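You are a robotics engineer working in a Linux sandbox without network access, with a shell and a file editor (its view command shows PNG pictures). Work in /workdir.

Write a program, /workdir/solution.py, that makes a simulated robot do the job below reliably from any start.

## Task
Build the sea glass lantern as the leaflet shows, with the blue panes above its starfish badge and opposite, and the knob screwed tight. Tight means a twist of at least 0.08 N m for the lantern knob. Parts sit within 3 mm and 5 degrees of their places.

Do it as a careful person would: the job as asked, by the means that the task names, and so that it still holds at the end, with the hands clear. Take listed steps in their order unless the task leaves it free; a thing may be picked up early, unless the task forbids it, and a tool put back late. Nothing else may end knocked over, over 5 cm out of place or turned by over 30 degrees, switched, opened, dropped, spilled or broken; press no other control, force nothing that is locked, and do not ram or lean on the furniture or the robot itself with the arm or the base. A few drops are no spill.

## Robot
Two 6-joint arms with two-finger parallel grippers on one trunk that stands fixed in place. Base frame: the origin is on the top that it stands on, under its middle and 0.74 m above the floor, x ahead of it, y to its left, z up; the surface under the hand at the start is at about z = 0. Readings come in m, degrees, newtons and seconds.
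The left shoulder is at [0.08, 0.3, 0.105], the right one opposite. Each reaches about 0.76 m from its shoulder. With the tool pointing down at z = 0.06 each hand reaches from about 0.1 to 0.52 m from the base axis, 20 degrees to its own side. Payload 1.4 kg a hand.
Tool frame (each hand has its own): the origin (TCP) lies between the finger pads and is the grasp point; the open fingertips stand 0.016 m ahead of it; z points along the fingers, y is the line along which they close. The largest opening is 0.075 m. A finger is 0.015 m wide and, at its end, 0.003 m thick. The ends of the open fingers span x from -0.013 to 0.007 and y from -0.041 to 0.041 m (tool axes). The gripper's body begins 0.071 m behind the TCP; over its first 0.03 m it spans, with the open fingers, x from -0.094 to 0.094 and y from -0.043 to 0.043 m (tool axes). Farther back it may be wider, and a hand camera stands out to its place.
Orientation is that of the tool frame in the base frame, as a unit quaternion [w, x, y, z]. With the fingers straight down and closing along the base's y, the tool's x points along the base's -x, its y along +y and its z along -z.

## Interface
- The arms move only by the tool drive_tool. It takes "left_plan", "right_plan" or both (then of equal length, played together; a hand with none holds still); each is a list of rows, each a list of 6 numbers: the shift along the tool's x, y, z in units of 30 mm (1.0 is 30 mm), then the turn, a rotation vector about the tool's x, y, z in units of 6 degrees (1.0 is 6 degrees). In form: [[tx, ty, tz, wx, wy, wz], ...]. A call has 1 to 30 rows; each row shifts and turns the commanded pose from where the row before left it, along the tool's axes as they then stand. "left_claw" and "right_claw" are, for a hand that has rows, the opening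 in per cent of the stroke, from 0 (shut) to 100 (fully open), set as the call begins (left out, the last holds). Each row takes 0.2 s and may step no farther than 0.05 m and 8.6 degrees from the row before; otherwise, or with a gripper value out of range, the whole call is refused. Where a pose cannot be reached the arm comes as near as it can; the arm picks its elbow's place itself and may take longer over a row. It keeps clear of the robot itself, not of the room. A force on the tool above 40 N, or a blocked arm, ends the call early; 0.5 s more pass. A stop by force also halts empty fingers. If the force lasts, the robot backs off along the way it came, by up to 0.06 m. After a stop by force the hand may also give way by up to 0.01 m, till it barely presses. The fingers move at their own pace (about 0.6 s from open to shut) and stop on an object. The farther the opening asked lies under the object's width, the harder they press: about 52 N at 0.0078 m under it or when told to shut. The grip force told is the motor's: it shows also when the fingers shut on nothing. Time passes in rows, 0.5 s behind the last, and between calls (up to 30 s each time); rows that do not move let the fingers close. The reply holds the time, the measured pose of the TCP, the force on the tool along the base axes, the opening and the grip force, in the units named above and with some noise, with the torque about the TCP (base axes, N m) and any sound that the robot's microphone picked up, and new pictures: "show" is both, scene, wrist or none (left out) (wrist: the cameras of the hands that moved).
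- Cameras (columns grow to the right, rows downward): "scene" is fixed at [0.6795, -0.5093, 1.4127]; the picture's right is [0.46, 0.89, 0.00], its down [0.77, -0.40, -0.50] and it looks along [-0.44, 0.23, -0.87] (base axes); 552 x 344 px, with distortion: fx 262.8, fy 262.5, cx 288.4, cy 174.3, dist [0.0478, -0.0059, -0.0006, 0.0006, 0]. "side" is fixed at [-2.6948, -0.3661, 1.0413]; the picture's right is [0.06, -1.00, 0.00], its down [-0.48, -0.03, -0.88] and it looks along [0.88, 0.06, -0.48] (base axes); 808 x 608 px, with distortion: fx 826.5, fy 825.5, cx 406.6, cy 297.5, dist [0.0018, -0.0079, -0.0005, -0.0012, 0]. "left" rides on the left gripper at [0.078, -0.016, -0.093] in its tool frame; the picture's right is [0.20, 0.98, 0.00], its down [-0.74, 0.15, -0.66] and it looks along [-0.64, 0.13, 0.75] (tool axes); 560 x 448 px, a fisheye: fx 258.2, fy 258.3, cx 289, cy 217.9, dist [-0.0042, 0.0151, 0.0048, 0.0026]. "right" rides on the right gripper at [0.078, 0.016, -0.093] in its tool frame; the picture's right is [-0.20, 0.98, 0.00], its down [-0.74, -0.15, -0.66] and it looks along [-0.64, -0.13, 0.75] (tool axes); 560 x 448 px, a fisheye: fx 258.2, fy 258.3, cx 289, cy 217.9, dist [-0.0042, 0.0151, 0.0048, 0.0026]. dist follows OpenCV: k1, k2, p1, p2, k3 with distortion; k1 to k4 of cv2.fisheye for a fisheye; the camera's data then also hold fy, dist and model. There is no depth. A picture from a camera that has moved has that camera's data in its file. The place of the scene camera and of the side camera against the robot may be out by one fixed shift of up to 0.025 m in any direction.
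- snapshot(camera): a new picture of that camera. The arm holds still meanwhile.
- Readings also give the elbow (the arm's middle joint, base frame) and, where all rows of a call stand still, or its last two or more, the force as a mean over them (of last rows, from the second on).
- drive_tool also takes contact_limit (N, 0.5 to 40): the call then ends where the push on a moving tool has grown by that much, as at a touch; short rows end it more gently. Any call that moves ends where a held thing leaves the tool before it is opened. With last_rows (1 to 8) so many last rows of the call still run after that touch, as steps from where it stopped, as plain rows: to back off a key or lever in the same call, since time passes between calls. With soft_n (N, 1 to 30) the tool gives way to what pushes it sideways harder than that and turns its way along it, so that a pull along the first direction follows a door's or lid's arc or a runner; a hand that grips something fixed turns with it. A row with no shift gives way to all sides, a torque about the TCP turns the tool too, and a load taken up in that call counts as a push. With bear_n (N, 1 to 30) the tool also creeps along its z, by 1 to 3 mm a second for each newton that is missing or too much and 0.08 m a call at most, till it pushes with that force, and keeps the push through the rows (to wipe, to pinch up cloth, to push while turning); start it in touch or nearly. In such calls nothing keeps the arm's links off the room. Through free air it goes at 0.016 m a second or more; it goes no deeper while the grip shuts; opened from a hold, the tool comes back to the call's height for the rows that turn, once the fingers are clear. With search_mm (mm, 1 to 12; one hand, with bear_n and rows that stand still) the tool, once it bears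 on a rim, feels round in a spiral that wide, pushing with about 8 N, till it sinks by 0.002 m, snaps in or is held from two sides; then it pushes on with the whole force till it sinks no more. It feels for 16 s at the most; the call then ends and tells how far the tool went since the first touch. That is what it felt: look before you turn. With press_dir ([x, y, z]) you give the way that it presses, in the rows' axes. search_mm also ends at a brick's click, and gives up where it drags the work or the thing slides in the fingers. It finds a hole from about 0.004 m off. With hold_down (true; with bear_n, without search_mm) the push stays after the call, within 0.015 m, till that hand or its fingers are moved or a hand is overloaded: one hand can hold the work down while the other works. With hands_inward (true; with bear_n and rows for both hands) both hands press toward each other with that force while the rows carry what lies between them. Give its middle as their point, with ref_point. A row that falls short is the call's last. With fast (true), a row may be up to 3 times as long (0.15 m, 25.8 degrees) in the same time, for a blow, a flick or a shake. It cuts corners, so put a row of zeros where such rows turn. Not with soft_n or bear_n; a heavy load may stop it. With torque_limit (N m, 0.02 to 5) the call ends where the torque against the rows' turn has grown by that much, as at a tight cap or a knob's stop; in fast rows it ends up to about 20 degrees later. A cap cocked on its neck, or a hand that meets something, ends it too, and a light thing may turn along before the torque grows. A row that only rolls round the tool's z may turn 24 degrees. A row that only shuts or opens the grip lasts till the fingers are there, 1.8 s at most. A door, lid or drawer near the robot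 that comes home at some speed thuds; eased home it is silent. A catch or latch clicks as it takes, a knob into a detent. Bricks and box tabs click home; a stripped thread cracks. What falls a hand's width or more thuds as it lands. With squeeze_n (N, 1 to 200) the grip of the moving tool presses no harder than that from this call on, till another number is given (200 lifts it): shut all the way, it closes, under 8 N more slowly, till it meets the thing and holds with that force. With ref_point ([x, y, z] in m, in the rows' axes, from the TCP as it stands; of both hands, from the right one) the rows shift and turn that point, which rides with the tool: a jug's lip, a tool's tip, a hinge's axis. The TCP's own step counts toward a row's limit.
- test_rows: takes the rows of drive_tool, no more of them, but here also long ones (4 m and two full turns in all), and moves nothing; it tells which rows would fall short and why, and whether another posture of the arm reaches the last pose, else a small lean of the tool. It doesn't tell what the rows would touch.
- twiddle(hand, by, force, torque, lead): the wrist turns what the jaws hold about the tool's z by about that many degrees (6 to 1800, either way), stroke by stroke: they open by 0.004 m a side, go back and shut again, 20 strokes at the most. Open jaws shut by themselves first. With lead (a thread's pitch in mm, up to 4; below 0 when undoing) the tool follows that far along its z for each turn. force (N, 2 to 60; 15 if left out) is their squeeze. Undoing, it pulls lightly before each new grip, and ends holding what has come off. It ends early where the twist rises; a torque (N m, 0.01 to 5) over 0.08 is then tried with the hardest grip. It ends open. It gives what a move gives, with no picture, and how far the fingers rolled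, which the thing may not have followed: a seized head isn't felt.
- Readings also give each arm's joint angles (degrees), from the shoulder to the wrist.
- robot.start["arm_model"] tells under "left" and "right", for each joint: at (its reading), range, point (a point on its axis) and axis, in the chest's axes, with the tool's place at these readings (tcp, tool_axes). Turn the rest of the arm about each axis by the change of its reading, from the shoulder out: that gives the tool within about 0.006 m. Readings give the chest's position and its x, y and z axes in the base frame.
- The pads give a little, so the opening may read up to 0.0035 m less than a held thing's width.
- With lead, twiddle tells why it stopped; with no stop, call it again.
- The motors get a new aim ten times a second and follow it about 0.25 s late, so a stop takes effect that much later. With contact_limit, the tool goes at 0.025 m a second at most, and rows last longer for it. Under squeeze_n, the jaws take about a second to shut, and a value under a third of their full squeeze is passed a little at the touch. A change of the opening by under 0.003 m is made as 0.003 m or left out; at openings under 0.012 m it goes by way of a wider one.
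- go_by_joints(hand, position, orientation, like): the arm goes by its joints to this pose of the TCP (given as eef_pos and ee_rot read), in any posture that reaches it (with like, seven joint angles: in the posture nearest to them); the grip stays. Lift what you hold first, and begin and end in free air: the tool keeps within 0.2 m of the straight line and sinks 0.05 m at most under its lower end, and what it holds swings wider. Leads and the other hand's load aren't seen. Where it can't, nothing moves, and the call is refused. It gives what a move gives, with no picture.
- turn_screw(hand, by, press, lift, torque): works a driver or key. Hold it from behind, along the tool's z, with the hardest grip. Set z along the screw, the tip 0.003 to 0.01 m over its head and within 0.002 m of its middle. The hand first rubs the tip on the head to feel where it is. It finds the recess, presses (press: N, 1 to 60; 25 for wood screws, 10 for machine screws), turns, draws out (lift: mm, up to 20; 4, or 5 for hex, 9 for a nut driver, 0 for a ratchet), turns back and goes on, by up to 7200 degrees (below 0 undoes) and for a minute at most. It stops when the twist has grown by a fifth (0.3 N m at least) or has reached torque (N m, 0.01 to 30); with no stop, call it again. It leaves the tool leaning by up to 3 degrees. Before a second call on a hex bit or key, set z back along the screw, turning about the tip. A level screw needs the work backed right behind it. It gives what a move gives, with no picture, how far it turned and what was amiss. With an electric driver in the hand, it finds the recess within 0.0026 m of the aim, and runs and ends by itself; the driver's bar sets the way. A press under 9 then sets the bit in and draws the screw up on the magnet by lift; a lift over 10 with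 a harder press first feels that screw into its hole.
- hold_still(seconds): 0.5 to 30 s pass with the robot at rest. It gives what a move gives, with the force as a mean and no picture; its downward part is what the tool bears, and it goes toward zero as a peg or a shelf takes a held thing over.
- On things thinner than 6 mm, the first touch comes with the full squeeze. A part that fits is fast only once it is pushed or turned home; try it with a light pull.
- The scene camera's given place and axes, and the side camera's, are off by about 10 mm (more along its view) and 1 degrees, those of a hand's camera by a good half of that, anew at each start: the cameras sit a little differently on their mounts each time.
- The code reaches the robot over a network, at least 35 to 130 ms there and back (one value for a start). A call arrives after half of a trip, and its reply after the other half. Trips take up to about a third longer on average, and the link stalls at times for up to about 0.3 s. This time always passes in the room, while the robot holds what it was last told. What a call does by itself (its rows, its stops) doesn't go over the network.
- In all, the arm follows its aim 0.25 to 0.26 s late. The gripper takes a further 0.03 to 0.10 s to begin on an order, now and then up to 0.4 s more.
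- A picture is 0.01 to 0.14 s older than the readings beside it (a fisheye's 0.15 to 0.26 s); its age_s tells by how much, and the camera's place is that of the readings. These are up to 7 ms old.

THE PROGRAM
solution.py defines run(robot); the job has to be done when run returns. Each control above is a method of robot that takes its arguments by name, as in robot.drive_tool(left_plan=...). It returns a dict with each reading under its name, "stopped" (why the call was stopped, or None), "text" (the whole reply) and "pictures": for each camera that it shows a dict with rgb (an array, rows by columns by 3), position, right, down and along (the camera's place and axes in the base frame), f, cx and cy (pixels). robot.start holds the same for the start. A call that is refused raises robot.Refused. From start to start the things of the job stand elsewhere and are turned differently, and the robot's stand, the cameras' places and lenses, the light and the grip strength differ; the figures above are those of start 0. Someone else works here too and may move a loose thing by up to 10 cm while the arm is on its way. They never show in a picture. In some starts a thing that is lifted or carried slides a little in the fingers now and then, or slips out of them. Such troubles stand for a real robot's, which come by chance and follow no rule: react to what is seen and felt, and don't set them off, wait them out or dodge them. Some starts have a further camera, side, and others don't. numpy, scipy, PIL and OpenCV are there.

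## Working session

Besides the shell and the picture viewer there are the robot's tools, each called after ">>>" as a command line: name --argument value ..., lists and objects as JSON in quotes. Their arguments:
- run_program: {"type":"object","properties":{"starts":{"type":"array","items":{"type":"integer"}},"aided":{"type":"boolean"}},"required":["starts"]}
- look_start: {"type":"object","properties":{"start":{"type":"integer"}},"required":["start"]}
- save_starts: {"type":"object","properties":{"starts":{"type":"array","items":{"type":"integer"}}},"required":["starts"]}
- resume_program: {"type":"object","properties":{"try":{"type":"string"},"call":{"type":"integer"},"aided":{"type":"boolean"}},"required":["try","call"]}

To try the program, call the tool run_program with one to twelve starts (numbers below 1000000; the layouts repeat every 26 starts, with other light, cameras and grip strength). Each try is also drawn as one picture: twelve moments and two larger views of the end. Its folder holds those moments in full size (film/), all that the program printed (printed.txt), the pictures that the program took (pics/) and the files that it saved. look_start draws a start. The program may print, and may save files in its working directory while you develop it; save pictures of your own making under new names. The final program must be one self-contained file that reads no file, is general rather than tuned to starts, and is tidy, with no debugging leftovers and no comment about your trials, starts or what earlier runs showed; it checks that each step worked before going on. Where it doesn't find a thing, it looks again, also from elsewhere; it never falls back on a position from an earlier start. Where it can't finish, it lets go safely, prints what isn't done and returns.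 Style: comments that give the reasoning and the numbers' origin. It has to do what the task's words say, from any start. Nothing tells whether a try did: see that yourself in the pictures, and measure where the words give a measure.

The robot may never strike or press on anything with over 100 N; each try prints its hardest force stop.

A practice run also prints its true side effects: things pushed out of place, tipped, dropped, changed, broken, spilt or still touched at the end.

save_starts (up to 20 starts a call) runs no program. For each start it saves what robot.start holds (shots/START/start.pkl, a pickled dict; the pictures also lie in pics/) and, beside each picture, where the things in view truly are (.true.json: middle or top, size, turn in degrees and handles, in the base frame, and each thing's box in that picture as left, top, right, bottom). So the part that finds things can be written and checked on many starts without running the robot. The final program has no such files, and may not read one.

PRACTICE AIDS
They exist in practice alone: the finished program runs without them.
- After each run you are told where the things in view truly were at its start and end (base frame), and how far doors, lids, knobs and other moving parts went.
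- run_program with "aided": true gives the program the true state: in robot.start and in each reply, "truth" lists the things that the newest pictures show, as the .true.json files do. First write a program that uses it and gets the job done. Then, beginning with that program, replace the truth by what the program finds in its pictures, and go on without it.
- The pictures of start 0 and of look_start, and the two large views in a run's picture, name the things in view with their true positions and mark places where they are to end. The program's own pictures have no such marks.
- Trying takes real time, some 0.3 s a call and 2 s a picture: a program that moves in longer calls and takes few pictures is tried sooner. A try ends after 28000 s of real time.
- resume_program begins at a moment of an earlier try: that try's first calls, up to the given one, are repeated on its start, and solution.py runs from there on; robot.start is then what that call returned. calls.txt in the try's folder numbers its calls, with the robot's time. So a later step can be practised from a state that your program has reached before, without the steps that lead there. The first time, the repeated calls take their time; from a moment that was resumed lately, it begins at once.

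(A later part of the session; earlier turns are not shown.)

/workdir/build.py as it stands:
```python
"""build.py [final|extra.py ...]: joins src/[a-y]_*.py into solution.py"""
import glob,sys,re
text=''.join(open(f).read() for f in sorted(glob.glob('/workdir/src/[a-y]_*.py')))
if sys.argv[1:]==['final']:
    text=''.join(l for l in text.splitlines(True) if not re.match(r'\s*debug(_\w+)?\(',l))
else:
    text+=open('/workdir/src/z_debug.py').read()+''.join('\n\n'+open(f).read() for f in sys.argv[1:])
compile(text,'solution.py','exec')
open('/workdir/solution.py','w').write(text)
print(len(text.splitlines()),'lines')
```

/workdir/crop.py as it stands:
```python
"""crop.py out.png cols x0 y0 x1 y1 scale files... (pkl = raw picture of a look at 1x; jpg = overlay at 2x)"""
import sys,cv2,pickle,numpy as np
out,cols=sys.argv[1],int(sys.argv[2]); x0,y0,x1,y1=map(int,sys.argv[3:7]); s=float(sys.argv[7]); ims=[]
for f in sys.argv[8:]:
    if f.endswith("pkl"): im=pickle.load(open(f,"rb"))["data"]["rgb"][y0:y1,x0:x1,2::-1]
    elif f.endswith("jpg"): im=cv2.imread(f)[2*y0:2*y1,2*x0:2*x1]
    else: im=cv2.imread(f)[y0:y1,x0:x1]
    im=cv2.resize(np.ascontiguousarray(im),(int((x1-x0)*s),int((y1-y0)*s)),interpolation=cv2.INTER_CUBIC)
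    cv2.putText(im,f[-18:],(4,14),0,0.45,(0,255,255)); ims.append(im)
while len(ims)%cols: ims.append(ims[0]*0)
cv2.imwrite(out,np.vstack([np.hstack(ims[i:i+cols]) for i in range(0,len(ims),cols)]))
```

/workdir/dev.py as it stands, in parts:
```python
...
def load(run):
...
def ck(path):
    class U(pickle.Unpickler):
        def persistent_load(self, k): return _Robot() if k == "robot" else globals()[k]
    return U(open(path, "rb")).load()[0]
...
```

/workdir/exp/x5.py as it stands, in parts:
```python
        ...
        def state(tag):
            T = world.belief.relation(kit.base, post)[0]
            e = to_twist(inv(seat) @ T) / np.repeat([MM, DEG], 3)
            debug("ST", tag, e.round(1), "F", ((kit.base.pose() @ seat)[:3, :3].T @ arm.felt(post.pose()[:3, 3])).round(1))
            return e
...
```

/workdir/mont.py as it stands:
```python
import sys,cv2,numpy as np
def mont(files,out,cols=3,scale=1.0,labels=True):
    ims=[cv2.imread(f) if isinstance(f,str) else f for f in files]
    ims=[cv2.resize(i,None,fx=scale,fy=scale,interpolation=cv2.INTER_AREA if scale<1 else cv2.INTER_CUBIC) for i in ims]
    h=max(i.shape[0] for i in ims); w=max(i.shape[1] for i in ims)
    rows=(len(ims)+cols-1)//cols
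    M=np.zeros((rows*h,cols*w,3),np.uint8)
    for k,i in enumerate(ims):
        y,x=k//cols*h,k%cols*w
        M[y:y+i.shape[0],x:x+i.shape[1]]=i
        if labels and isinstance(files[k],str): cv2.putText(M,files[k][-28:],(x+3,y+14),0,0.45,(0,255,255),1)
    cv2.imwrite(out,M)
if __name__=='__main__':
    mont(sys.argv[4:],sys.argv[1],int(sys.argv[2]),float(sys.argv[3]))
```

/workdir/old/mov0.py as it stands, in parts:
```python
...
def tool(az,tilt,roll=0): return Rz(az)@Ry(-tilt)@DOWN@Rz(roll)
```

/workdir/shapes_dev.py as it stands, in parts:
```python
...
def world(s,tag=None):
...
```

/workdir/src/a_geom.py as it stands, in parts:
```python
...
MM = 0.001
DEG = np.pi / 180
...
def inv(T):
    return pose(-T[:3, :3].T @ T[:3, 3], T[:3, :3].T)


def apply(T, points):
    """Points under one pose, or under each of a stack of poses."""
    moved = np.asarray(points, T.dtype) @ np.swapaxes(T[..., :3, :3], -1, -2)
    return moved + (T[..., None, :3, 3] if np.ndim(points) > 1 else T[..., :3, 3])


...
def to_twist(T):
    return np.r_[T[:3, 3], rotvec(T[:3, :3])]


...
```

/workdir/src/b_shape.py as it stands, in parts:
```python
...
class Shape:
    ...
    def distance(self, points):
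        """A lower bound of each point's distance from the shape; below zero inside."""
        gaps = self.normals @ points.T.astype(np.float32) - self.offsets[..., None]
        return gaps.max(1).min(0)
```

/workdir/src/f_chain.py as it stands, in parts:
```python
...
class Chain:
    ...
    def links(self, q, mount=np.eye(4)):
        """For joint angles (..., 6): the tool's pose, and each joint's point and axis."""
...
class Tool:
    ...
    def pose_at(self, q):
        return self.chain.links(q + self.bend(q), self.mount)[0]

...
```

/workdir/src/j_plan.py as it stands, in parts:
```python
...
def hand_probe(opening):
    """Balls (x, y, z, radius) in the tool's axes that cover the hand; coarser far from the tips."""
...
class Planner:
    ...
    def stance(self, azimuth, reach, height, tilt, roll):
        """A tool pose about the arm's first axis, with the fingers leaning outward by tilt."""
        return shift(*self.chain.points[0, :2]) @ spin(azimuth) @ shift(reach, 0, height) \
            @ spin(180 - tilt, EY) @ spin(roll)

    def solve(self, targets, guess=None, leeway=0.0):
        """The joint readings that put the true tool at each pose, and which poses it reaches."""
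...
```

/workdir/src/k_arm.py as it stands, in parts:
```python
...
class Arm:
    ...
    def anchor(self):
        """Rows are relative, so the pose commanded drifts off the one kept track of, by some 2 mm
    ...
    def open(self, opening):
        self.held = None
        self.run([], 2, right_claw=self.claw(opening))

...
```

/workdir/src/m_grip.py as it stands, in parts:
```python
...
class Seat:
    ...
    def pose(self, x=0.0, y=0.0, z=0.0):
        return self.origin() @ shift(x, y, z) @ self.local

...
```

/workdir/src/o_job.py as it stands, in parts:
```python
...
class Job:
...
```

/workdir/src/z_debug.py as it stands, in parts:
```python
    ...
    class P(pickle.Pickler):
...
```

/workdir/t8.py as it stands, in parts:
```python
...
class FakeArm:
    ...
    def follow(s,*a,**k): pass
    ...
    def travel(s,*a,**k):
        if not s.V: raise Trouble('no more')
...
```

View /workdir/runs/021_start29/film.png

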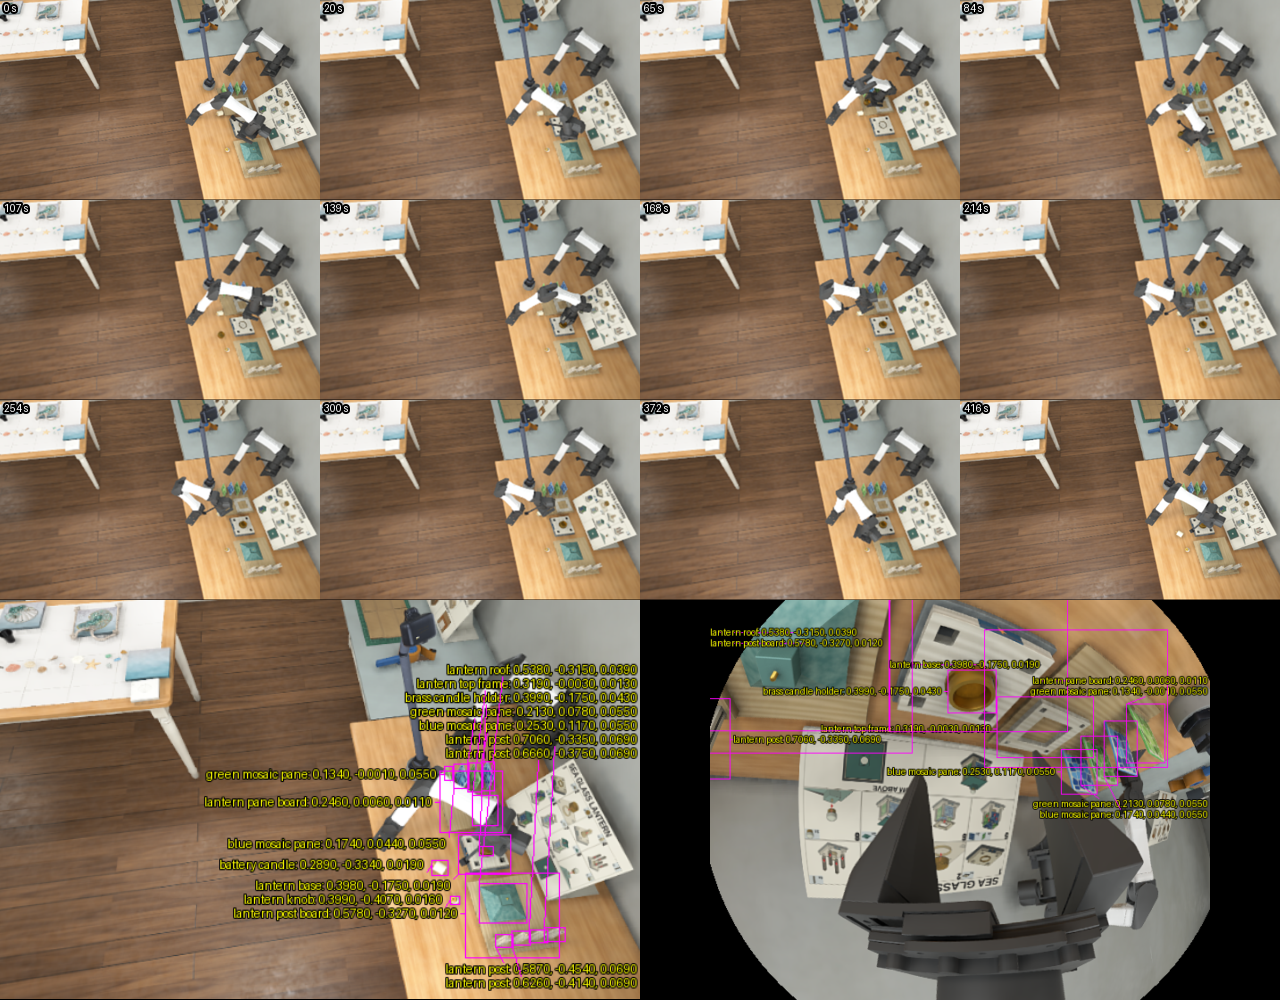

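```bash
cd /workdir/runs/021_start30; grep -v "^  seed" log.txt | grep -v "^   L" | grep -v sync=1 | cut -c1-250 | sed -n '8,75p'
```

```text
blueness [0.01 0.99 0.01 0.99]
===== candle holder
  #15 t47 rows 23  F [1. 2. 1.] w 8.4/0 dq [-0.2 -0.3  0.2  0.5  0.1 -0.5] 
  #17 t54 rows 25  F [1. 0. 1.] w 8.4/0 dq [ 0.1 -0.3  0.1  0.3  0.5  0.8] 
refind candle holder moved 6.2 tilt 23
choose candle holder cost 1.9 tilt -10 height 26 goal 1 [ 0.   -0.    1.    0.39 -0.25  0.03]
  #19 t60 rows 13 right_c=96.0 F [-0.  1.  1.] w 71.7/0 dq [-0.1 -0.1 -0.   0.5 -0.6 -0.4] 
  #20 t62 rows 5  F [-1. -1.  1.] w 71.7/0 dq [ 0.1 -0.2 -0.1  0.6  0.   0.6] 
  #21 t64 rows 6  F [-6.  2. 25.] w 71.1/0 dq [-2.9 -1.6 -2.5  6.6 -5.7 -0.3] stopped in row 5 (right hand): the force on the tool passed its limit at 63 N (the readings are from after the stop) (hand on the 
  #23 t66 rows 0 hold=1 F [-4.  1. 15.] w 71.4/0 dq [ 0.3 -0.1 -0.6  0.1  0.3  0.3] 
TROUBLE stopped in row 5 (right hand): the force on the tool passed its limit at 63 N (the readings are from after the stop) (hand on the robot's body); the commanded pose is now the measured one
  #24 t67 rows 2 right_c=96.0 F [-4.  1. 15.] w 71.4/0 dq [ 0.3 -0.1 -0.6  0.1  0.3  0.3] 
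  #25 t69 rows 8  F [ 1.  1. -2.] w 71.7/0 dq [ 0.1  0.3  0.1 -0.3 -0.5 -0.2] 
  #27 t77 rows 30  F [1. 1. 2.] w 71.7/0 dq [-0.2 -0.2  0.   0.4 -0.6 -0.8] 
  #28 t78 rows 2  F [1. 1. 2.] w 71.7/0 dq [-0.  -0.2  0.   0.4 -0.4 -0.5] 
  #30 t83 rows 13  F [-1.  1.  2.] w 71.7/0 dq [ 0.2  0.  -0.1  0.6  0.9  0.7] 
refind candle holder moved 3.0 tilt 19
  #32 t88 rows 17  F [-3. -0. -3.] w 71.7/0 dq [-0.1 -0.4  0.5 -0.6 -0.4  0.4] 
  #34 t93 rows 15  F [-2. -1. -2.] w 71.7/0 dq [-0.  -0.2  0.1 -0.5 -0.4 -0.6] 
refind base moved 0.2 tilt 0
choose candle holder cost 3.1 tilt -10 height 26 goal 1 [ 0.   -0.    1.    0.39 -0.25  0.03]
  #36 t104 rows 30 right_c=96.0 F [2. 2. 2.] w 71.7/0 dq [ 0.  -0.1 -0.1  0.8 -0.4  1.5] 
  #37 t107 rows 15 right_c=96.0 F [0. 1. 1.] w 71.7/0 dq [-0.1 -0.2 -0.1  0.7 -0.8 -0.6] 
  #38 t109 rows 5  F [-1. -1.  1.] w 71.7/0 dq [ 0.3 -0.2 -0.4  1.1  0.4  0.9] 
  #39 t111 rows 6  F [-3.  4. 17.] w 71.4/0 dq [ 1.2 -1.5 -3.2  7.2 -2.6  1.7] stopped in row 5 (right hand): the force on the tool passed its limit at 62 N (the readings are from after the stop) (hand on the 
  #41 t113 rows 0 hold=1 F [-1. -0.  8.] w 71.7/0 dq [ 0.  -0.  -0.3  0.2  0.  -0.1] 
TROUBLE stopped in row 5 (right hand): the force on the tool passed its limit at 62 N (the readings are from after the stop) (hand on the robot's body); the commanded pose is now the measured one
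  #42 t114 rows 2 right_c=96.0 F [-0. -0.  8.] w 71.7/0 dq [ 0.  -0.  -0.4  0.3  0.  -0.1] 
  #43 t116 rows 7  F [ 1. -0. -2.] w 71.7/0 dq [ 0.1  0.   0.2 -0.4 -0.3 -0.6] 
  #45 t124 rows 30  F [2. 1. 1.] w 71.7/0 dq [ 0.1  0.2 -0.4  0.7 -0.4 -1.2] 
  #46 t126 rows 3  F [0. 2. 1.] w 71.7/0 dq [-0.   0.2 -0.3  0.7 -0.4 -0.4] 
  #48 t130 rows 13  F [-1.  1.  2.] w 71.7/0 dq [ 0.   0.2 -0.3  0.8  0.4  0.7] 
refind candle holder moved 0.3 tilt 15
  #50 t136 rows 18  F [-3. -0. -3.] w 71.7/0 dq [-0.1 -0.2  0.2 -0.3 -0.3  0.5] 
  #52 t141 rows 15  F [-4. -1. -3.] w 71.7/0 dq [ 0.1  0.1 -0.2 -0.1 -0.3 -0.4] 
refind base moved 0.0 tilt 0
choose candle holder cost 6.2 tilt -20 height 27 goal 1 [ 0.   -0.    1.    0.39 -0.25  0.03]
  #54 t151 rows 30 right_c=96.0 F [0. 3. 2.] w 71.7/0 dq [-0.   0.2 -0.1  0.7 -0.7  1.3] 
  #55 t155 rows 15 right_c=96.0 F [1. 1. 1.] w 71.7/0 dq [-0.1 -0.  -0.2  0.6 -0.7 -0.4] 
  #56 t156 rows 5  F [-4.  2. 17.] w 71.4/0 dq [ 2.  -0.9 -3.1  6.5 -4.1  2.8] stopped in row 3 (right hand): the force on the tool passed its limit at 52 N (the readings are from after the stop) (hand on the 
  #58 t159 rows 0 hold=1 F [-3.  1. 11.] w 71.4/0 dq [ 0.1 -0.  -0.3  0.2  0.1 -0.1] 
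TROUBLE stopped in row 3 (right hand): the force on the tool passed its limit at 52 N (the readings are from after the stop) (hand on the robot's body); the commanded pose is now the measured one
  #59 t160 rows 2 right_c=96.0 F [-3.  1. 11.] w 71.4/0 dq [ 0.1 -0.  -0.3  0.2  0.1 -0.1] 
  #60 t162 rows 7  F [ 1.  1. -2.] w 71.7/0 dq [ 0.1  0.1  0.2 -0.3  0.7 -0.3] 
  #62 t170 rows 30  F [2. 1. 1.] w 71.7/0 dq [ 0.1 -0.1 -0.2 -0.6 -0.6 -1.1] 
  #63 t172 rows 8  F [1. 0. 1.] w 71.7/0 dq [ 0.2  0.  -0.2 -0.4 -0.3 -0.5] 
  #65 t177 rows 13  F [-1.  1.  2.] w 71.7/0 dq [ 0.  -0.1 -0.1  0.7  0.6  0.7] 
refind candle holder moved 0.8 tilt 18
  #67 t182 rows 17  F [-2. -1. -2.] w 71.7/0 dq [-0.  -0.2  0.2 -0.4 -0.4  0.4] 
  #69 t187 rows 15  F [-4. -1. -3.] w 71.7/0 dq [-0.1 -0.1 -0.  -0.4 -0.3 -0.9] 
refind base moved 0.0 tilt 0
choose candle holder cost 2.6 tilt -20 height 27 goal 1 [ 0.    0.    1.    0.39 -0.25  0.03]
  #71 t197 rows 30 right_c=96.0 F [ 1.  1. -0.] w 71.7/0 dq [-0.4  0.2 -0.3 -0.2  0.3  1.1] 
  #72 t201 rows 16 right_c=96.0 F [-0.  1.  1.] w 71.7/0 dq [-0.2 -0.2  0.   0.4 -0.8 -0.8] 
  #73 t202 rows 5  F [-4.  2. 19.] w 71.4/0 dq [ 1.8 -1.3 -2.9  6.5 -4.1  2.8] right hand out of reach, approached as far as the arm can: row 2 (row 2: the arm would meet the robot's body; short by 0.005 m and
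  #75 t205 rows 0 hold=1 F [-2. -0. 11.] w 71.4/0 dq [ 0.1 -0.2 -0.3  0.2  0.  -0.2] 
TROUBLE stopped in row 3 (right hand): the force on the tool passed its limit at 44 N (the readings are from after the stop) (hand on the robot's body); the commanded pose is now the measured one
  #76 t206 rows 2 right_c=96.0 F [-2. -0. 11.] w 71.4/0 dq [ 0.1 -0.2 -0.3  0.3 -0.  -0.2] 
  #77 t208 rows 7  F [ 2.  0. -2.] w 71.7/0 dq [ 0.1 -0.1  0.2 -0.2  0.6 -0.2] 
  #79 t216 rows 30  F [ 1. -0.  1.] w 71.7/0 dq [-0.1  0.1 -0.2  0.6 -0.6 -1. ] 
  #80 t217 rows 2  F [ 1. -1.  1.] w 71.7/0 dq [-0.1  0.1 -0.2  0.5 -0.5 -0.7] 
  #82 t221 rows 13  F [-1.  1.  2.] w 71.7/0 dq [ 0.1  0.2 -0.2  0.5  0.6  0.6] 
refind candle holder moved 1.6 tilt 25
  #84 t227 rows 18  F [-3. -1. -3.] w 71.7/0 dq [ 0.1 -0.2  0.1 -0.4 -0.3  0.5] 
  #86 t232 rows 15  F [-1. -1. -0.] w 71.7/0 dq [ 0.1  0.1 -0.2 -0.4 -0.3 -0.5] 
refind base moved 0.1 tilt 0
choose candle holder cost 2.6 tilt -20 height 27 goal 1 [ 0.    0.    1.    0.39 -0.25  0.03]
  #88 t243 rows 30 right_c=96.0 F [0. 2. 2.] w 71.7/0 dq [ 0.1 -0.  -0.1  0.7 -0.6  1.2] 
```

```bash
cd /workdir; cat > t15.py <<'E'
from dev import *
job=ck('runs/021_start30/ck_1.pkl')
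w=job.world;ch=w.chain;pl=job.planner
print('mount',to_twist(w.tool.mount)/np.repeat([MM,DEG],3),'faults',w.tool.faults.reshape(4,6))
for t in w.things: print(t.name,t.pose()[:3,3])
S=np.loadtxt('runs/021_start30/state.txt')
import re
for l in open('runs/021_start30/log.txt'):
    if 'body' in l and l.startswith('  #'):
        k=int(l.split()[0][1:])
        for kk in (k-1,k):
            row=S[S[:,0]==kk][0];q=row[2:8];aim=row[8:14]
            for nm,qq in(('q',q),('aim',aim)):
                T=w.tool.pose_at(qq);balls=hand_probe(72);P=apply(T,balls[:,:3]);sh,pp=pl.fixed[0]
                d=sh.distance(apply(inv(pp),P))-balls[:,3];j=d.argmin()
                print(kk,nm,qq.round(0),'tcp',T[:3,3],'gap %.1f'%(d[j]*1e3),(balls[j]*1e3).round(),P[j])
E
python t15.py
```

```text
mount [ 2.668  0.327 -4.123 -0.065 -1.264 -0.049] faults [[-0.32   0.736 -0.22   3.072  0.844 -1.027]
 [ 0.006  0.059  0.029 -0.031 -0.526 -0.043]
 [ 0.     0.034  0.066  0.422  0.492  0.   ]
 [-0.013  0.073  0.1   -0.132  0.127  0.018]]
base [ 0.386 -0.251 -0.   ]
leaflet [ 0.488 -0.103  0.   ]
roof [ 0.564 -0.343  0.008]
top frame [ 0.309 -0.079  0.008]
pane board [ 0.236 -0.069 -0.   ]
green pane [ 0.124 -0.075  0.008]
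blue pane [ 0.164 -0.036  0.008]
green pane [0.204 0.004 0.008]
blue pane [0.245 0.042 0.008]
post board [ 0.566 -0.405 -0.   ]
post [ 0.574 -0.533  0.008]
post [ 0.613 -0.493  0.008]
post [ 0.654 -0.454  0.008]
post [ 0.693 -0.414  0.008]
candle holder [ 0.386 -0.251  0.032]
candle [ 0.235 -0.213  0.008]
knob [ 0.442 -0.389  0.008]
72 q [137. -28. 150.  53. 124. -88.] tcp [ 0.048 -0.109  0.067] gap 33.6 [  7. -39.  16.   0.] [ 0.03  -0.072  0.058]
72 aim [138. -28. 150.  53. 125. -87.] tcp [ 0.047 -0.108  0.069] gap 32.8 [  3. -39.  16.   0.] [ 0.028 -0.072  0.058]
73 q [134. -28. 151.  51. 120. -91.] tcp [ 0.05  -0.11   0.055] gap 33.5 [  7. -41.   4.   0.] [ 0.026 -0.076  0.055]
73 aim [132. -26. 154.  44. 124. -94.] tcp [ 0.057 -0.099  0.05 ] gap 27.7 [  7. -48. -23.   2.] [ 0.016 -0.071  0.072]
89 q [138. -28. 150.  54. 124. -88.] tcp [ 0.05  -0.112  0.066] gap 36.3 [  7. -39.  16.   0.] [ 0.032 -0.074  0.057]
89 aim [138. -27. 150.  53. 125. -87.] tcp [ 0.048 -0.108  0.068] gap 33.2 [  3. -39.  16.   0.] [ 0.028 -0.073  0.057]
90 q [135. -28. 152.  52. 122. -90.] tcp [ 0.054 -0.113  0.056] gap 39.0 [  7. -41.   4.   0.] [ 0.03  -0.079  0.055]
90 aim [133. -26. 154.  44. 125. -94.] tcp [ 0.057 -0.099  0.05 ] gap 28.0 [  7. -48. -23.   2.] [ 0.016 -0.071  0.072]
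90 q [135. -28. 152.  52. 122. -90.] tcp [ 0.054 -0.113  0.056] gap 39.0 [  7. -41.   4.   0.] [ 0.03  -0.079  0.055]
90 aim [133. -26. 154.  44. 125. -94.] tcp [ 0.057 -0.099  0.05 ] gap 28.0 [  7. -48. -23.   2.] [ 0.016 -0.071  0.072]
91 q [135. -28. 151.  52. 122. -91.] tcp [ 0.052 -0.112  0.057] gap 36.9 [  7. -40.   7.   0.] [ 0.03  -0.077  0.054]
91 aim [ 126.  -24.  158.   35.  124. -101.] tcp [ 0.071 -0.092  0.029] gap 21.5 [  7. -59. -48.   2.] [ 0.012 -0.066  0.071]
91 q [135. -28. 151.  52. 122. -91.] tcp [ 0.052 -0.112  0.057] gap 36.9 [  7. -40.   7.   0.] [ 0.03  -0.077  0.054]
91 aim [ 126.  -24.  158.   35.  124. -101.] tcp [ 0.071 -0.092  0.029] gap 21.5 [  7. -59. -48.   2.] [ 0.012 -0.066  0.071]
92 q [135. -28. 151.  52. 122. -91.] tcp [ 0.052 -0.112  0.057] gap 36.8 [  7. -40.   7.   0.] [ 0.029 -0.077  0.054]
92 aim [116.  12. 147.  51. 122. -91.] tcp [ 0.127 -0.141 -0.007] gap 47.8 [  7. -47. -90.   7.] [ 0.051 -0.084  0.03 ]
107 q [106. -30. 144.  43. 119.  57.] tcp [ 0.057 -0.101  0.051] gap 24.4 [-52.  52. -42.   2.] [ 0.032 -0.051  0.116]
107 aim [106. -30. 144.  42. 118.  57.] tcp [ 0.056 -0.099  0.051] gap 22.6 [-52.  52. -42.   2.] [ 0.031 -0.05   0.116]
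108 q [103. -28. 147.  37. 118.  53.] tcp [ 0.065 -0.093  0.037] gap 19.2 [-49.  56. -63.   7.] [ 0.027 -0.051  0.116]
108 aim [102. -27. 147.  34. 117.  52.] tcp [ 0.067 -0.089  0.033] gap 15.4 [-49.  56. -63.   7.] [ 0.029 -0.047  0.112]
```

```bash
cd /workdir; cat > t15.py <<'E'
from dev import *
job=ck('runs/021_start30/ck_1.pkl')
w=job.world;ch=w.chain;pl=job.planner
S=np.loadtxt('runs/021_start30/state.txt')
for k in (20,21,23,38,39,41,55,56,58,72,73,75,89,90,91,107,108):
    row=S[S[:,0]==k][0];q=row[2:8]
    T,p,a=ch.links(q);Tt=w.tool.pose_at(q)
    print(k,q.round(0),'tcp',T[:3,3],'cam',apply(T,(0.086,0.018,-0.102)),'true cam',apply(Tt,(0.086,0.018,-0.102)),'J2',p[1],'F',row[14:17],'Tq',row[17:20])
E
python t15.py; ls runs/021_start30/film; python crop.py v/a.png 3 150 30 330 170 3 runs/021_start30/film/0[0-5]*.png; python -c "
import cv2;print(cv2.imread('/workdir/runs/021_start30/film/00_0s.png').shape)"
```

```text
20 [ 122.  -28.  149.   48.  113. -103.] tcp [ 0.052 -0.087  0.059] cam [ 0.097 -0.085  0.186] true cam [ 0.098 -0.086  0.182] J2 [ 0.049 -0.283  0.105] F [-0.94 -0.73  1.27] Tq [-0.03  0.   -0.03]
21 [ 115.  -27.  150.   46.  106. -108.] tcp [ 0.057 -0.091  0.04 ] cam [ 0.113 -0.079  0.162] true cam [ 0.115 -0.081  0.157] J2 [ 0.051 -0.282  0.105] F [-6.3  1.6 25.4] Tq [-3.05  0.72 -1.09]
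23 [ 115.  -27.  150.   47.  107. -107.] tcp [ 0.056 -0.088  0.043] cam [ 0.112 -0.078  0.165] true cam [ 0.113 -0.08   0.161] J2 [ 0.051 -0.282  0.105] F [-3.7   0.56 14.74] Tq [-1.73  0.39 -0.41]
38 [ 122.  -28.  149.   49.  113. -103.] tcp [ 0.05  -0.088  0.059] cam [ 0.096 -0.085  0.185] true cam [ 0.097 -0.086  0.181] J2 [ 0.049 -0.283  0.105] F [-0.98 -0.76  1.39] Tq [ 0.05 -0.07 -0.06]
39 [ 119.  -27.  150.   47.  109. -106.] tcp [ 0.051 -0.089  0.046] cam [ 0.101 -0.079  0.17 ] true cam [ 0.102 -0.081  0.166] J2 [ 0.05  -0.282  0.105] F [-2.8  3.6 17. ] Tq [-2.09  0.6  -0.46]
41 [ 119.  -27.  150.   47.  109. -107.] tcp [ 0.05  -0.088  0.048] cam [ 0.1   -0.078  0.172] true cam [ 0.102 -0.08   0.167] J2 [ 0.05  -0.282  0.105] F [-0.52 -0.36  8.07] Tq [-0.98  0.31 -0.19]
55 [137. -27. 149.  53. 124. -87.] tcp [ 0.037 -0.103  0.072] cam [ 0.069 -0.114  0.202] true cam [ 0.068 -0.114  0.2  ] J2 [ 0.045 -0.286  0.105] F [0.63 0.64 0.76] Tq [-0.1  -0.03  0.03]
56 [134. -27. 150.  51. 120. -91.] tcp [ 0.038 -0.102  0.06 ] cam [ 0.074 -0.106  0.189] true cam [ 0.074 -0.106  0.187] J2 [ 0.046 -0.286  0.105] F [-4.4  1.5 16.9] Tq [-2.08  0.59 -0.58]
58 [134. -27. 150.  51. 120. -91.] tcp [ 0.037 -0.102  0.062] cam [ 0.073 -0.106  0.191] true cam [ 0.073 -0.106  0.189] J2 [ 0.046 -0.286  0.105] F [-2.95  0.56 11.02] Tq [-1.36  0.45 -0.37]
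72 [137. -28. 150.  53. 124. -88.] tcp [ 0.037 -0.104  0.072] cam [ 0.07  -0.115  0.202] true cam [ 0.069 -0.114  0.2  ] J2 [ 0.045 -0.286  0.105] F [-0.16  0.63  0.85] Tq [-0.1  -0.04  0.01]
73 [134. -28. 151.  51. 120. -91.] tcp [ 0.039 -0.103  0.06 ] cam [ 0.075 -0.108  0.19 ] true cam [ 0.075 -0.108  0.187] J2 [ 0.046 -0.286  0.105] F [-4.3  1.5 19.2] Tq [-2.19  0.68 -0.63]
75 [134. -28. 151.  51. 120. -92.] tcp [ 0.038 -0.102  0.062] cam [ 0.075 -0.107  0.191] true cam [ 0.075 -0.107  0.189] J2 [ 0.046 -0.286  0.105] F [-1.87 -0.31 11.39] Tq [-1.39  0.46 -0.32]
89 [138. -28. 150.  54. 124. -88.] tcp [ 0.039 -0.106  0.071] cam [ 0.07  -0.116  0.201] true cam [ 0.069 -0.116  0.2  ] J2 [ 0.045 -0.286  0.105] F [ 0.23 -0.16  2.19] Tq [-0.41  0.08 -0.02]
90 [135. -28. 152.  52. 122. -90.] tcp [ 0.044 -0.107  0.06 ] cam [ 0.076 -0.113  0.191] true cam [ 0.076 -0.112  0.189] J2 [ 0.046 -0.286  0.105] F [-13.4  -7.3  26.5] Tq [-2.94  0.8  -1.13]
91 [135. -28. 151.  52. 122. -91.] tcp [ 0.042 -0.105  0.061] cam [ 0.075 -0.111  0.192] true cam [ 0.075 -0.111  0.19 ] J2 [ 0.046 -0.286  0.105] F [-8.3 -2.5 24. ] Tq [-2.81  0.87 -0.87]
107 [106. -30. 144.  43. 119.  57.] tcp [ 0.049 -0.087  0.061] cam [-0.054 -0.168  0.094] true cam [-0.047 -0.18   0.084] J2 [ 0.054 -0.281  0.105] F [-1.53 -0.09  1.08] Tq [-0.08 -0.09 -0.06]
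108 [103. -28. 147.  37. 118.  53.] tcp [ 0.057 -0.079  0.047] cam [-0.046 -0.16   0.079] true cam [-0.039 -0.172  0.07 ] J2 [ 0.055 -0.28   0.105] F [-0.9 -1.4  1.3] Tq [ 0.01 -0.06 -0.02]
00_0s.png
01_19s.png
02_54s.png
03_83s.png
04_104s.png
05_124s.png
06_151s.png
07_182s.png
08_221s.png
09_285s.png
10_337s.png
11_394s.png
(400, 640, 3)
```

View /workdir/start0/pics/000_side.png

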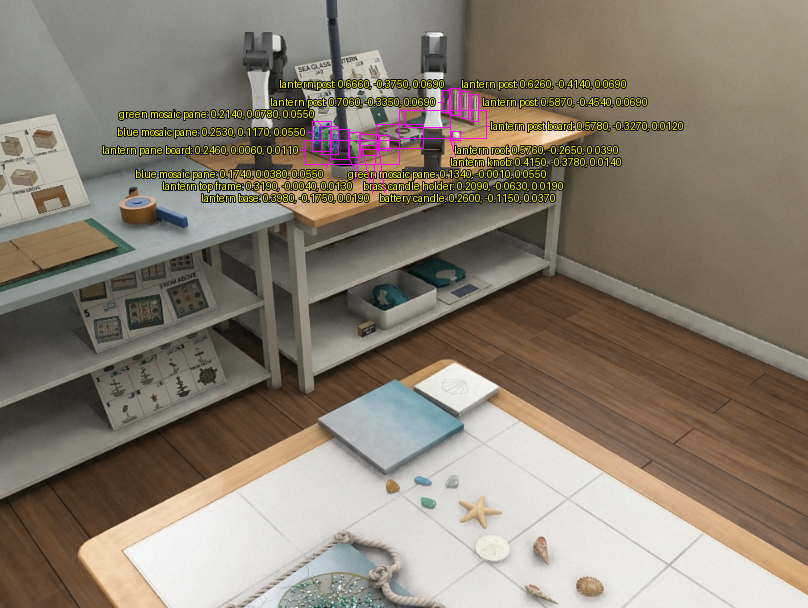

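```bash
cd /workdir; cat > exp/x9.py <<'E'
def run(robot):
    import pickle
    job = Job(robot)
    arm, chain = job.arm, job.world.chain
    rise = arm.planner.stance(arm.tool.q[0], 0.26, 0.185, 15, 0)
    arm.follow(arm.planner.solve(rise[None])[0], rest=0, right_claw=96)
    arm.travel(arm.planner.solve(arm.planner.stance(25, 0.24, 0.18, 12, 0)[None])[0][0], rest=3)
    arm.anchor()
    rng = np.random.default_rng(1)
    out = []
    while len(out) < 500:
        q = rng.uniform((-30, -70, 115, -30, 30, -115), (150, 10, 172, 85, 150, 115))
        T = chain.links(q)[0]
        if T[2, 3] < 0.02 or T[2, 2] > -0.3:
            continue
        way = np.linspace(arm.aim, q, 31)
        poses = chain.links(way)[0]
        rows = [to_twist(inv(a) @ b) / np.repeat([30 * MM, 6 * DEG], 3) for a, b in zip(poses, poses[1:])]
        try:
            r = robot.test_rows(right_plan=np.round(rows, 5).tolist())
            out.append((way, r["text"] if isinstance(r, dict) else r))
        except robot.Refused as e:
            out.append((way, "REFUSED " + str(e)))
        if len(out) < 4:
            print(out[-1][1])
    pickle.dump(out, open("rows.pkl", "wb"))
E
python build.py exp/x9.py
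```

```text
2456 lines
```

>>> run_program --starts '[1]'

```text
start 1: the program ran to its end; ended at 46 s after 504 calls; force stops 0; side effects: none; picture: runs/022_start1/film.png
truly, at the start (base frame, m): lantern post middle [0.587, -0.454, 0.069], turned -45.0 degrees; lantern post middle [0.626, -0.414, 0.069], turned -45.0 degrees; lantern post middle [0.666, -0.375, 0.069], turned -45.0 degrees; lantern post middle [0.706, -0.335, 0.069], turned -45.0 degrees; blue mosaic pane middle [0.255, 0.122, 0.055], turned -44.0 degrees; green mosaic pane middle [0.138, 0.001, 0.055], turned -44.0 degrees; green mosaic pane middle [0.216, 0.081, 0.055], turned -44.0 degrees; blue mosaic pane middle [0.177, 0.041, 0.055], turned -44.0 degrees; brass candle holder middle [0.213, -0.059, 0.019], turned -44.0 degrees; battery candle middle [0.265, -0.11, 0.037], turned -44.0 degrees; lantern top frame middle [0.322, 0.002, 0.013], turned -44.0 degrees; lantern roof middle [0.576, -0.265, 0.039], turned -45.0 degrees; lantern knob middle [0.5, -0.325, 0.024], turned -1.0 degrees; lantern base middle [0.398, -0.175, 0.019], turned -45.0 degrees; lantern post board middle [0.578, -0.327, 0.012], turned -45.0 degrees; lantern pane board middle [0.249, 0.01, 0.011], turned -44.0 degrees
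truly, at the end (base frame, m): lantern post middle [0.587, -0.454, 0.069], turned -45.0 degrees; lantern post middle [0.626, -0.414, 0.069], turned -45.0 degrees; lantern post middle [0.666, -0.375, 0.069], turned -45.0 degrees; lantern post middle [0.706, -0.335, 0.069], turned -45.0 degrees; blue mosaic pane middle [0.255, 0.122, 0.055], turned -44.0 degrees; green mosaic pane middle [0.138, 0.001, 0.055], turned -44.0 degrees; green mosaic pane middle [0.216, 0.081, 0.055], turned -44.0 degrees; blue mosaic pane middle [0.177, 0.041, 0.055], turned -44.0 degrees; brass candle holder middle [0.213, -0.059, 0.019], turned -44.0 degrees; battery candle middle [0.265, -0.11, 0.037], turned -44.0 degrees; lantern top frame middle [0.322, 0.002, 0.013], turned -44.0 degrees; lantern roof middle [0.576, -0.265, 0.039], turned -45.0 degrees; lantern knob middle [0.5, -0.325, 0.024], turned -1.0 degrees; lantern base middle [0.398, -0.175, 0.019], turned -45.0 degrees; lantern pane board middle [0.249, 0.01, 0.011], turned -44.0 degrees; lantern leaflet middle [0.555, 0.06, 0.133], turned -45.0 degrees
every row is in reach
every row is in reach
every row is in reach
```

```bash
cd /workdir; cat > t16.py <<'E'
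from dev import *
import re
out=pickle.load(open('runs/022_start1/rows.pkl','rb'))
from collections import Counter
print(Counter(re.sub(r'[\d.]+','N',t)[:110] for w,t in out).most_common(8))
for w,t in out[:30]:
    if 'every' not in t: print(w[-1].round(),t[:500])
E
python t16.py
```

```text
[('every row is in reach', 325), ("right hand would fall short: row N, N, N, N, N, N, N, N, N, N, N, N (row N: the arm would meet the robot's bod", 17), ("right hand would fall short: row N, N, N, N, N, N, N, N, N, N, N, N, N (row N: the arm would meet the robot's ", 17), ("right hand would fall short: row N, N, N, N, N, N, N, N, N, N (row N: the arm would meet the robot's body; sho", 16), ("right hand would fall short: row N, N, N, N, N (row N: the arm would meet the robot's body; short by N m and N", 15), ("right hand would fall short: row N (row N: the arm would meet the robot's body; short by N m and N degrees; no", 14), ('right hand would fall short: row N, N, N, N, N, N, N, N, N, N, N, N, N, N (row N: the arm would meet the robot', 12), ("right hand would fall short: row N, N, N, N, N, N, N, N, N, N, N (row N: the arm would meet the robot's body; ", 11)]
[143. -12. 146.   2.  49. 108.] right hand would fall short: row 15, 16, 17, 18, 19, 20, 21, 22, 23, 24, 25, 26, 27, 28, 29, 30 (row 15: the arm would meet the robot's body; short by 0.023 m and 3.0 degrees; another posture of the arm reaches the last pose)
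[ -3.  -4. 154.  61.  53.  70.] right hand would fall short: row 30 (row 30: the arm would meet the robot's body; short by 0.003 m and 3.0 degrees; no clear posture reaches the last pose from here; it does with the tool turned by [0.0, 11.0, 10.0] degrees about the base axes)
[  4. -63. 164.  69. 135.  -6.] right hand would fall short: row 17, 18, 19, 20, 21, 22, 23, 24, 25, 26, 27, 28, 29, 30 (row 17: the arm would meet the robot's body; short by 0.01 m and 2.0 degrees; no clear posture reaches the last pose from here)
[  9. -19. 161.  81.  48.  -4.] right hand would fall short: row 19, 20, 21, 22, 23, 24, 25, 26, 27, 28, 29, 30 (row 19: the arm would meet the robot's body; short by 0.006 m and 2.0 degrees; no clear posture reaches the last pose from here)
[ 94. -30. 119.  26.  56. -84.] right hand would fall short: row 30 (row 30: the arm would meet the robot's body; short by 0.003 m and 1.0 degrees; no clear posture reaches the last pose from here; it does with the tool turned by [-12.0, -8.0, 5.0] degrees about the base axes)
[ 83. -15. 145.   6.  77. 101.] right hand would fall short: row 26, 27, 28, 29, 30 (row 26: the arm would meet the robot's body; short by 0.008 m and 2.0 degrees; no clear posture reaches the last pose from here)
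[125. -11. 149.   3. 124. -57.] right hand would fall short: row 21, 22, 23, 24, 25, 26, 27, 28, 29, 30 (row 21: the arm would meet the robot's body; short by 0.012 m and 4.0 degrees; no clear posture reaches the last pose from here)
[ 142.   -6.  153.   67.  143. -110.] right hand would fall short: row 30 (row 30: the arm would meet the robot's body; short by 0.008 m and 8.0 degrees; no clear posture reaches the last pose from here; it does with the tool turned by [-4.0, -7.0, -13.0] degrees about the base axes)
[ 82. -50. 138.  79. 108.  20.] right hand would fall short: row 30 (row 30: the arm would meet the robot's body; short by 0.005 m and 1.0 degrees; no clear posture reaches the last pose from here; it does with the tool turned by [-7.0, -13.0, -5.0] degrees about the base axes)
```

```bash
cd /workdir; cat > t16.py <<'E'
from dev import *
import re
out=pickle.load(open('runs/022_start1/rows.pkl','rb'))
job=ck('runs/021_start27/ck_1.pkl');ch=job.world.chain
from collections import Counter
print(Counter(re.findall(r'\(row \d+: ([^;]*)',t)[0] for w,t in out if 'every' not in t))
Q=[];B=[];E=[]
for w,t in out:
    if 'every' in t: Q+=list(w[10::2]);continue
    if 'body' not in t: continue
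    k=int(re.findall(r'row (\d+)',t)[0]); Q+=list(w[10:k]); B.append(w[k]); E.append((w[k-1],w[k]))
Q=np.array(Q);B=np.array(B);print(len(Q),len(B))
balls=hand_probe(72)
def seg(P,a,b):
    d=b-a;s=np.clip(((P-a[:,None])*d[:,None]).sum(-1)/(d*d).sum(-1)[:,None],0,1)
    return np.linalg.norm(P-a[:,None]-s[...,None]*d[:,None],axis=-1),s
def feats(q):
    T,p,a=ch.links(q);P=apply(T,balls[:,:3])
    f={}
    foot=p[:,0]*(1,1,0)
    d,s=seg(P,foot,foot+(0,0,0.06));d-=balls[:,3];f['foot']=(d.min(1),d.argmin(1),P)
    d,s=seg(P,p[:,1]-0.02*a[:,1],p[:,1]+0.02*a[:,1]);d-=balls[:,3];f['sh']=(d.min(1),d.argmin(1),P)
    d,s=seg(P,p[:,1],p[:,2]);d-=balls[:,3];f['up']=(d.min(1),d.argmin(1),P)
    links=np.stack([p[:,4]] + [p[:, 3] + s * (p[:, 2] - p[:, 3]) for s in np.linspace(0, 1, 6)],1)
    PP=np.concatenate([P,links],1);rr=np.r_[balls[:,3],[.05]*7]
    sh,pp=job.planner.fixed[0]
    d=sh.distance(apply(inv(pp),PP.reshape(-1,3))).reshape(len(q),-1)-rr;f['mast']=(d.min(1),d.argmin(1),PP)
    return f
fq=feats(Q);fb=feats(B)
for n in fq: print(n,'free percentiles',np.percentile(fq[n][0]*1e3,[0,0.1,0.5,1,2,5,10]).round())
M=np.array([fb[n][0]*1e3 for n in fb]).T
o=np.argsort(-np.min(M-np.array([35,35,25,0]),1))
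allb=np.vstack([balls,np.ones((7,4))])
for k in o[:60]:
    n=list(fb)[np.argmin(M[k]-np.array([35,35,25,0]))];j=fb[n][1][k]
    print(B[k].round(),M[k].round(),n,(allb[j,:3]*1e3).round(),fb[n][2][k,j])
pickle.dump((Q,B),open('v/body.pkl','wb'))
E
python t16.py
```

```text
Counter({"the arm would meet the robot's body": 175})
5709 175
foot free percentiles [ 41.  57.  66.  71.  79.  92. 106.]
sh free percentiles [15. 22. 30. 34. 41. 52. 67.]
up free percentiles [15. 18. 23. 27. 34. 44. 54.]
mast free percentiles [-27. -22. -10.  -5.   1.  15.  34.]
[ 66.  -1. 130.  71.  86.  29.] [94. 84. 84. 70.] sh [  7. -53. -34.] [ 0.115 -0.21   0.089]
[ 58.   1. 140.  57.  53.  21.] [103.  87.  82.  49.] mast [-7. 39.  9.] [ 0.015 -0.096  0.047]
[ 44. -23. 160.  36.  48.  76.] [103.  80.  86.  49.] sh [-14. -47. -87.] [ 0.079 -0.189  0.083]
[ 46.   0. 139.  61.  66.  21.] [94. 76. 75. 80.] sh [  86.   18. -102.] [ 0.056 -0.182  0.162]
[ 41.  -6. 139.  63.  71.  32.] [90. 66. 67. 89.] sh [  7. -59. -63.] [ 0.122 -0.231  0.092]
[ 68.  -8. 131.  77.  93.  21.] [83. 67. 52. 81.] up [  86.   18. -102.] [ 0.028 -0.218  0.19 ]
[ 50.  -2. 135.  68.  66.   8.] [101.  69.  50.  80.] up [  86.   18. -102.] [ 0.061 -0.207  0.18 ]
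[ 39. -15. 145.  64.  65.  80.] [82. 59. 64. 67.] sh [-49. -56. -63.] [ 0.107 -0.223  0.093]
[ 56.  -1. 131.  76.  92.  18.] [84. 72. 49. 96.] up [  86.   18. -102.] [ 0.056 -0.207  0.184]
[ 86.  -1. 130.  81. 107.  46.] [80. 57. 67. 37.] sh [  7. -41.   4.] [ 0.107 -0.234  0.087]
[ 97. -12. 144.  63.  50.  65.] [101.  75.  83.  19.] mast [1000. 1000. 1000.] [ 0.035 -0.094  0.161]
[ 62.  -8. 131.  73.  77.   7.] [97. 73. 43. 69.] up [  86.   18. -102.] [ 0.049 -0.222  0.194]
[ 47. -10. 133.  70.  81. -36.] [96. 50. 43. 98.] sh [  86.   18. -102.] [ 0.141 -0.287  0.164]
[ 70.  -9. 137.  24.  61.  60.] [220. 189. 186.  10.] mast [  86.   18. -102.] [-0.001 -0.065  0.177]
[ 69. -53. 147.  66.  94. -83.] [86. 44. 44. 86.] sh [-49.  56. -63.] [ 0.081 -0.235  0.123]
[ -5.   4. 138.  75. 103.  29.] [ 56.  44.  41. 188.] sh [  86.   18. -102.] [ 0.123 -0.243  0.153]
[ 88. -10. 146.  69. 129. -90.] [59. 44. 48. 32.] sh [-89.  56. -58.] [ 0.094 -0.242  0.084]
[ -3. -32. 135.  83.  92. -84.] [ 79.  44.  49. 213.] sh [-18.  43. -20.] [ 0.123 -0.328  0.116]
[ 38.  -3. 135.  78.  86.  30.] [ 49.  43.  44. 121.] sh [  7. -48. -23.] [ 0.115 -0.267  0.093]
[ 76.   3. 145.  65. 126. -24.] [67. 41. 45. 50.] sh [  7.  59. -63.] [ 0.108 -0.249  0.084]
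[ 88. -38. 136.  76.  99.  65.] [78. 41. 41. 71.] sh [  7. -53. -34.] [ 0.058 -0.241  0.124]
[ 22. -35. 136.  79.  70.  10.] [ 76.  41.  43. 144.] sh [  7. -48. -23.] [ 0.112 -0.264  0.113]
[ 31.   4. 142.  74. 136.  83.] [ 69.  40.  53. 161.] sh [  7. -59. -63.] [ 0.135 -0.307  0.105]
[ -3.  -4. 154.  61.  53.  70.] [ 40.  44.  54. 131.] foot [-100.  -56.  -63.] [ 0.107 -0.298  0.031]
[ 12. -20. 143.  77. 123. -61.] [ 72.  40.  48. 190.] sh [-49.  56. -63.] [ 0.128 -0.316  0.12 ]
[ 58. -40. 137.  76.  87.  57.] [ 82.  39.  44. 103.] sh [  7. -53. -34.] [ 0.073 -0.242  0.125]
[ 73.  -3. 144.  73.  65.  78.] [51. 39. 41. 53.] sh [-49. -56. -63.] [ 0.051 -0.229  0.101]
[ 13.  -8. 148.  70.  53.  72.] [ 50.  38.  45. 106.] sh [-74. -55. -63.] [ 0.111 -0.262  0.081]
[ 29. -16. 134.  83.  68.   9.] [ 68.  38.  42. 126.] sh [  7. -43.  -5.] [ 0.094 -0.247  0.098]
[ 24. -24. 133.  65.  48. -25.] [ 88.  39.  27. 110.] up [  86.   18. -102.] [ 0.105 -0.265  0.164]
[115. -62. 146.  69. 114. -76.] [87. 37. 44. 98.] sh [-49.  56. -63.] [ 0.061 -0.239  0.132]
[106. -59. 167.  49.  39.  75.] [ 76.  37.  42. 102.] sh [ -38.  -27. -137.] [ 0.023 -0.251  0.128]
[ 52. -17. 132.  83.  80. -40.] [66. 37. 44. 93.] sh [ 7. 41.  4.] [ 0.073 -0.239  0.099]
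[ 32. -11. 140.  73. 106. -29.] [ 62.  37.  38. 150.] sh [  7.  59. -48.] [ 0.114 -0.275  0.103]
[ 68. -28. 146.  72.  51.  82.] [66. 37. 40. 66.] sh [-100.  -56.  -63.] [ 0.069 -0.236  0.094]
[ 98. -16. 129.  38. 112.  -5.] [135. 100. 101.   2.] mast [-49.  56. -63.] [ 0.006 -0.018  0.15 ]
[ 43. -40. 141.  79. 119. -39.] [ 88.  37.  43. 136.] sh [ -5.  58. -54.] [ 0.111 -0.302  0.136]
[  83.  -34.  144.   21.   50. -100.] [219. 172. 167.   1.] mast [ 7. 39. 16.] [ 0.021 -0.     0.111]
[  2.   0. 155.  58. 138. -37.] [ 63.  36.  53. 218.] sh [  7.  47. -90.] [ 0.11  -0.351  0.102]
[ 84. -38. 136.  63. 121.  -8.] [90. 40. 26. 62.] up [  86.   18. -102.] [ 0.095 -0.279  0.173]
[  7.  -2. 153.  58. 124. -44.] [ 58.  36.  50. 202.] sh [  7.  47. -90.] [ 0.12  -0.337  0.099]
[ 73. -26. 143.  28.  70.  25.] [139.  98. 110.   1.] mast [ 7. 39. 16.] [ 0.023 -0.02   0.083]
[ 84. -10. 121.  48.  88.  49.] [223. 191. 191.   0.] mast [ 7. 39. 16.] [0.021 0.016 0.093]
[ 75.  -1. 110.  60.  60.  11.] [208. 160. 133.   0.] mast [ 7. 39. 16.] [ 0.    -0.009  0.137]
[ 84. -31. 137.  82.  81.  99.] [85. 34. 38. 62.] sh [-100.  -56.  -45.] [ 0.092 -0.259  0.131]
[ 63. -15. 136.  78.  78.  31.] [59. 34. 37. 82.] sh [  7. -48. -23.] [ 0.073 -0.243  0.103]
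[ 10. -43. 141.  80. 109. -65.] [ 81.  34.  37. 202.] sh [-49.  56. -45.] [ 0.112 -0.304  0.125]
[ 99. -12. 134.  82.  69.  15.] [64. 34. 39. 19.] sh [  7. -48. -23.] [ 0.032 -0.248  0.109]
[ 20. -56. 142.  48. 140.  19.] [ 78.  34.  35. 183.] sh [  86.   18. -102.] [ 0.135 -0.283  0.135]
[ -8. -47. 162.  57. 128. -90.] [ 47.  33.  40. 200.] sh [-54.  47. -85.] [ 0.103 -0.349  0.088]
[ 53. -20. 140.  80.  66.  80.] [66. 33. 35. 45.] sh [-74. -56. -46.] [ 0.082 -0.248  0.111]
[ 75. -23. 135.  58.  60. -16.] [82. 33. 30. 20.] sh [  86.   18. -102.] [ 0.06  -0.236  0.152]
[ 80. -11. 130.  74.  98.   3.] [107.  62.  23.  47.] up [  86.   18. -102.] [ 0.055 -0.243  0.19 ]
[111. -19. 126.  59. 121.  34.] [133.  91.  97.  -2.] mast [-85.  56. -60.] [-0.013 -0.016  0.182]
[ 92. -11. 130.  33. 104. -31.] [158. 121. 128.  -3.] mast [-100.   55.  -56.] [0.002 0.02  0.128]
[ 50.  -0. 146.  65. 116. -34.] [ 57.  32.  40. 125.] sh [  7.  59. -63.] [ 0.115 -0.275  0.087]
[  1. -40. 136.  69. 101.  12.] [ 86.  36.  22. 212.] up [  86.   18. -102.] [ 0.078 -0.267  0.17 ]
[ 94. -13. 132.  82. 101. -17.] [60. 43. 22. 12.] up [  86.   18. -102.] [ 0.09  -0.262  0.219]
[ 90. -19. 133.  19.  89. -37.] [198. 163. 169.  -3.] mast [-89.  56. -58.] [-0.015  0.017  0.187]
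[ 95.   3. 129.  84.  95. -29.] [59. 43. 44. -3.] mast [1000. 1000. 1000.] [ 0.04  -0.056  0.168]
```

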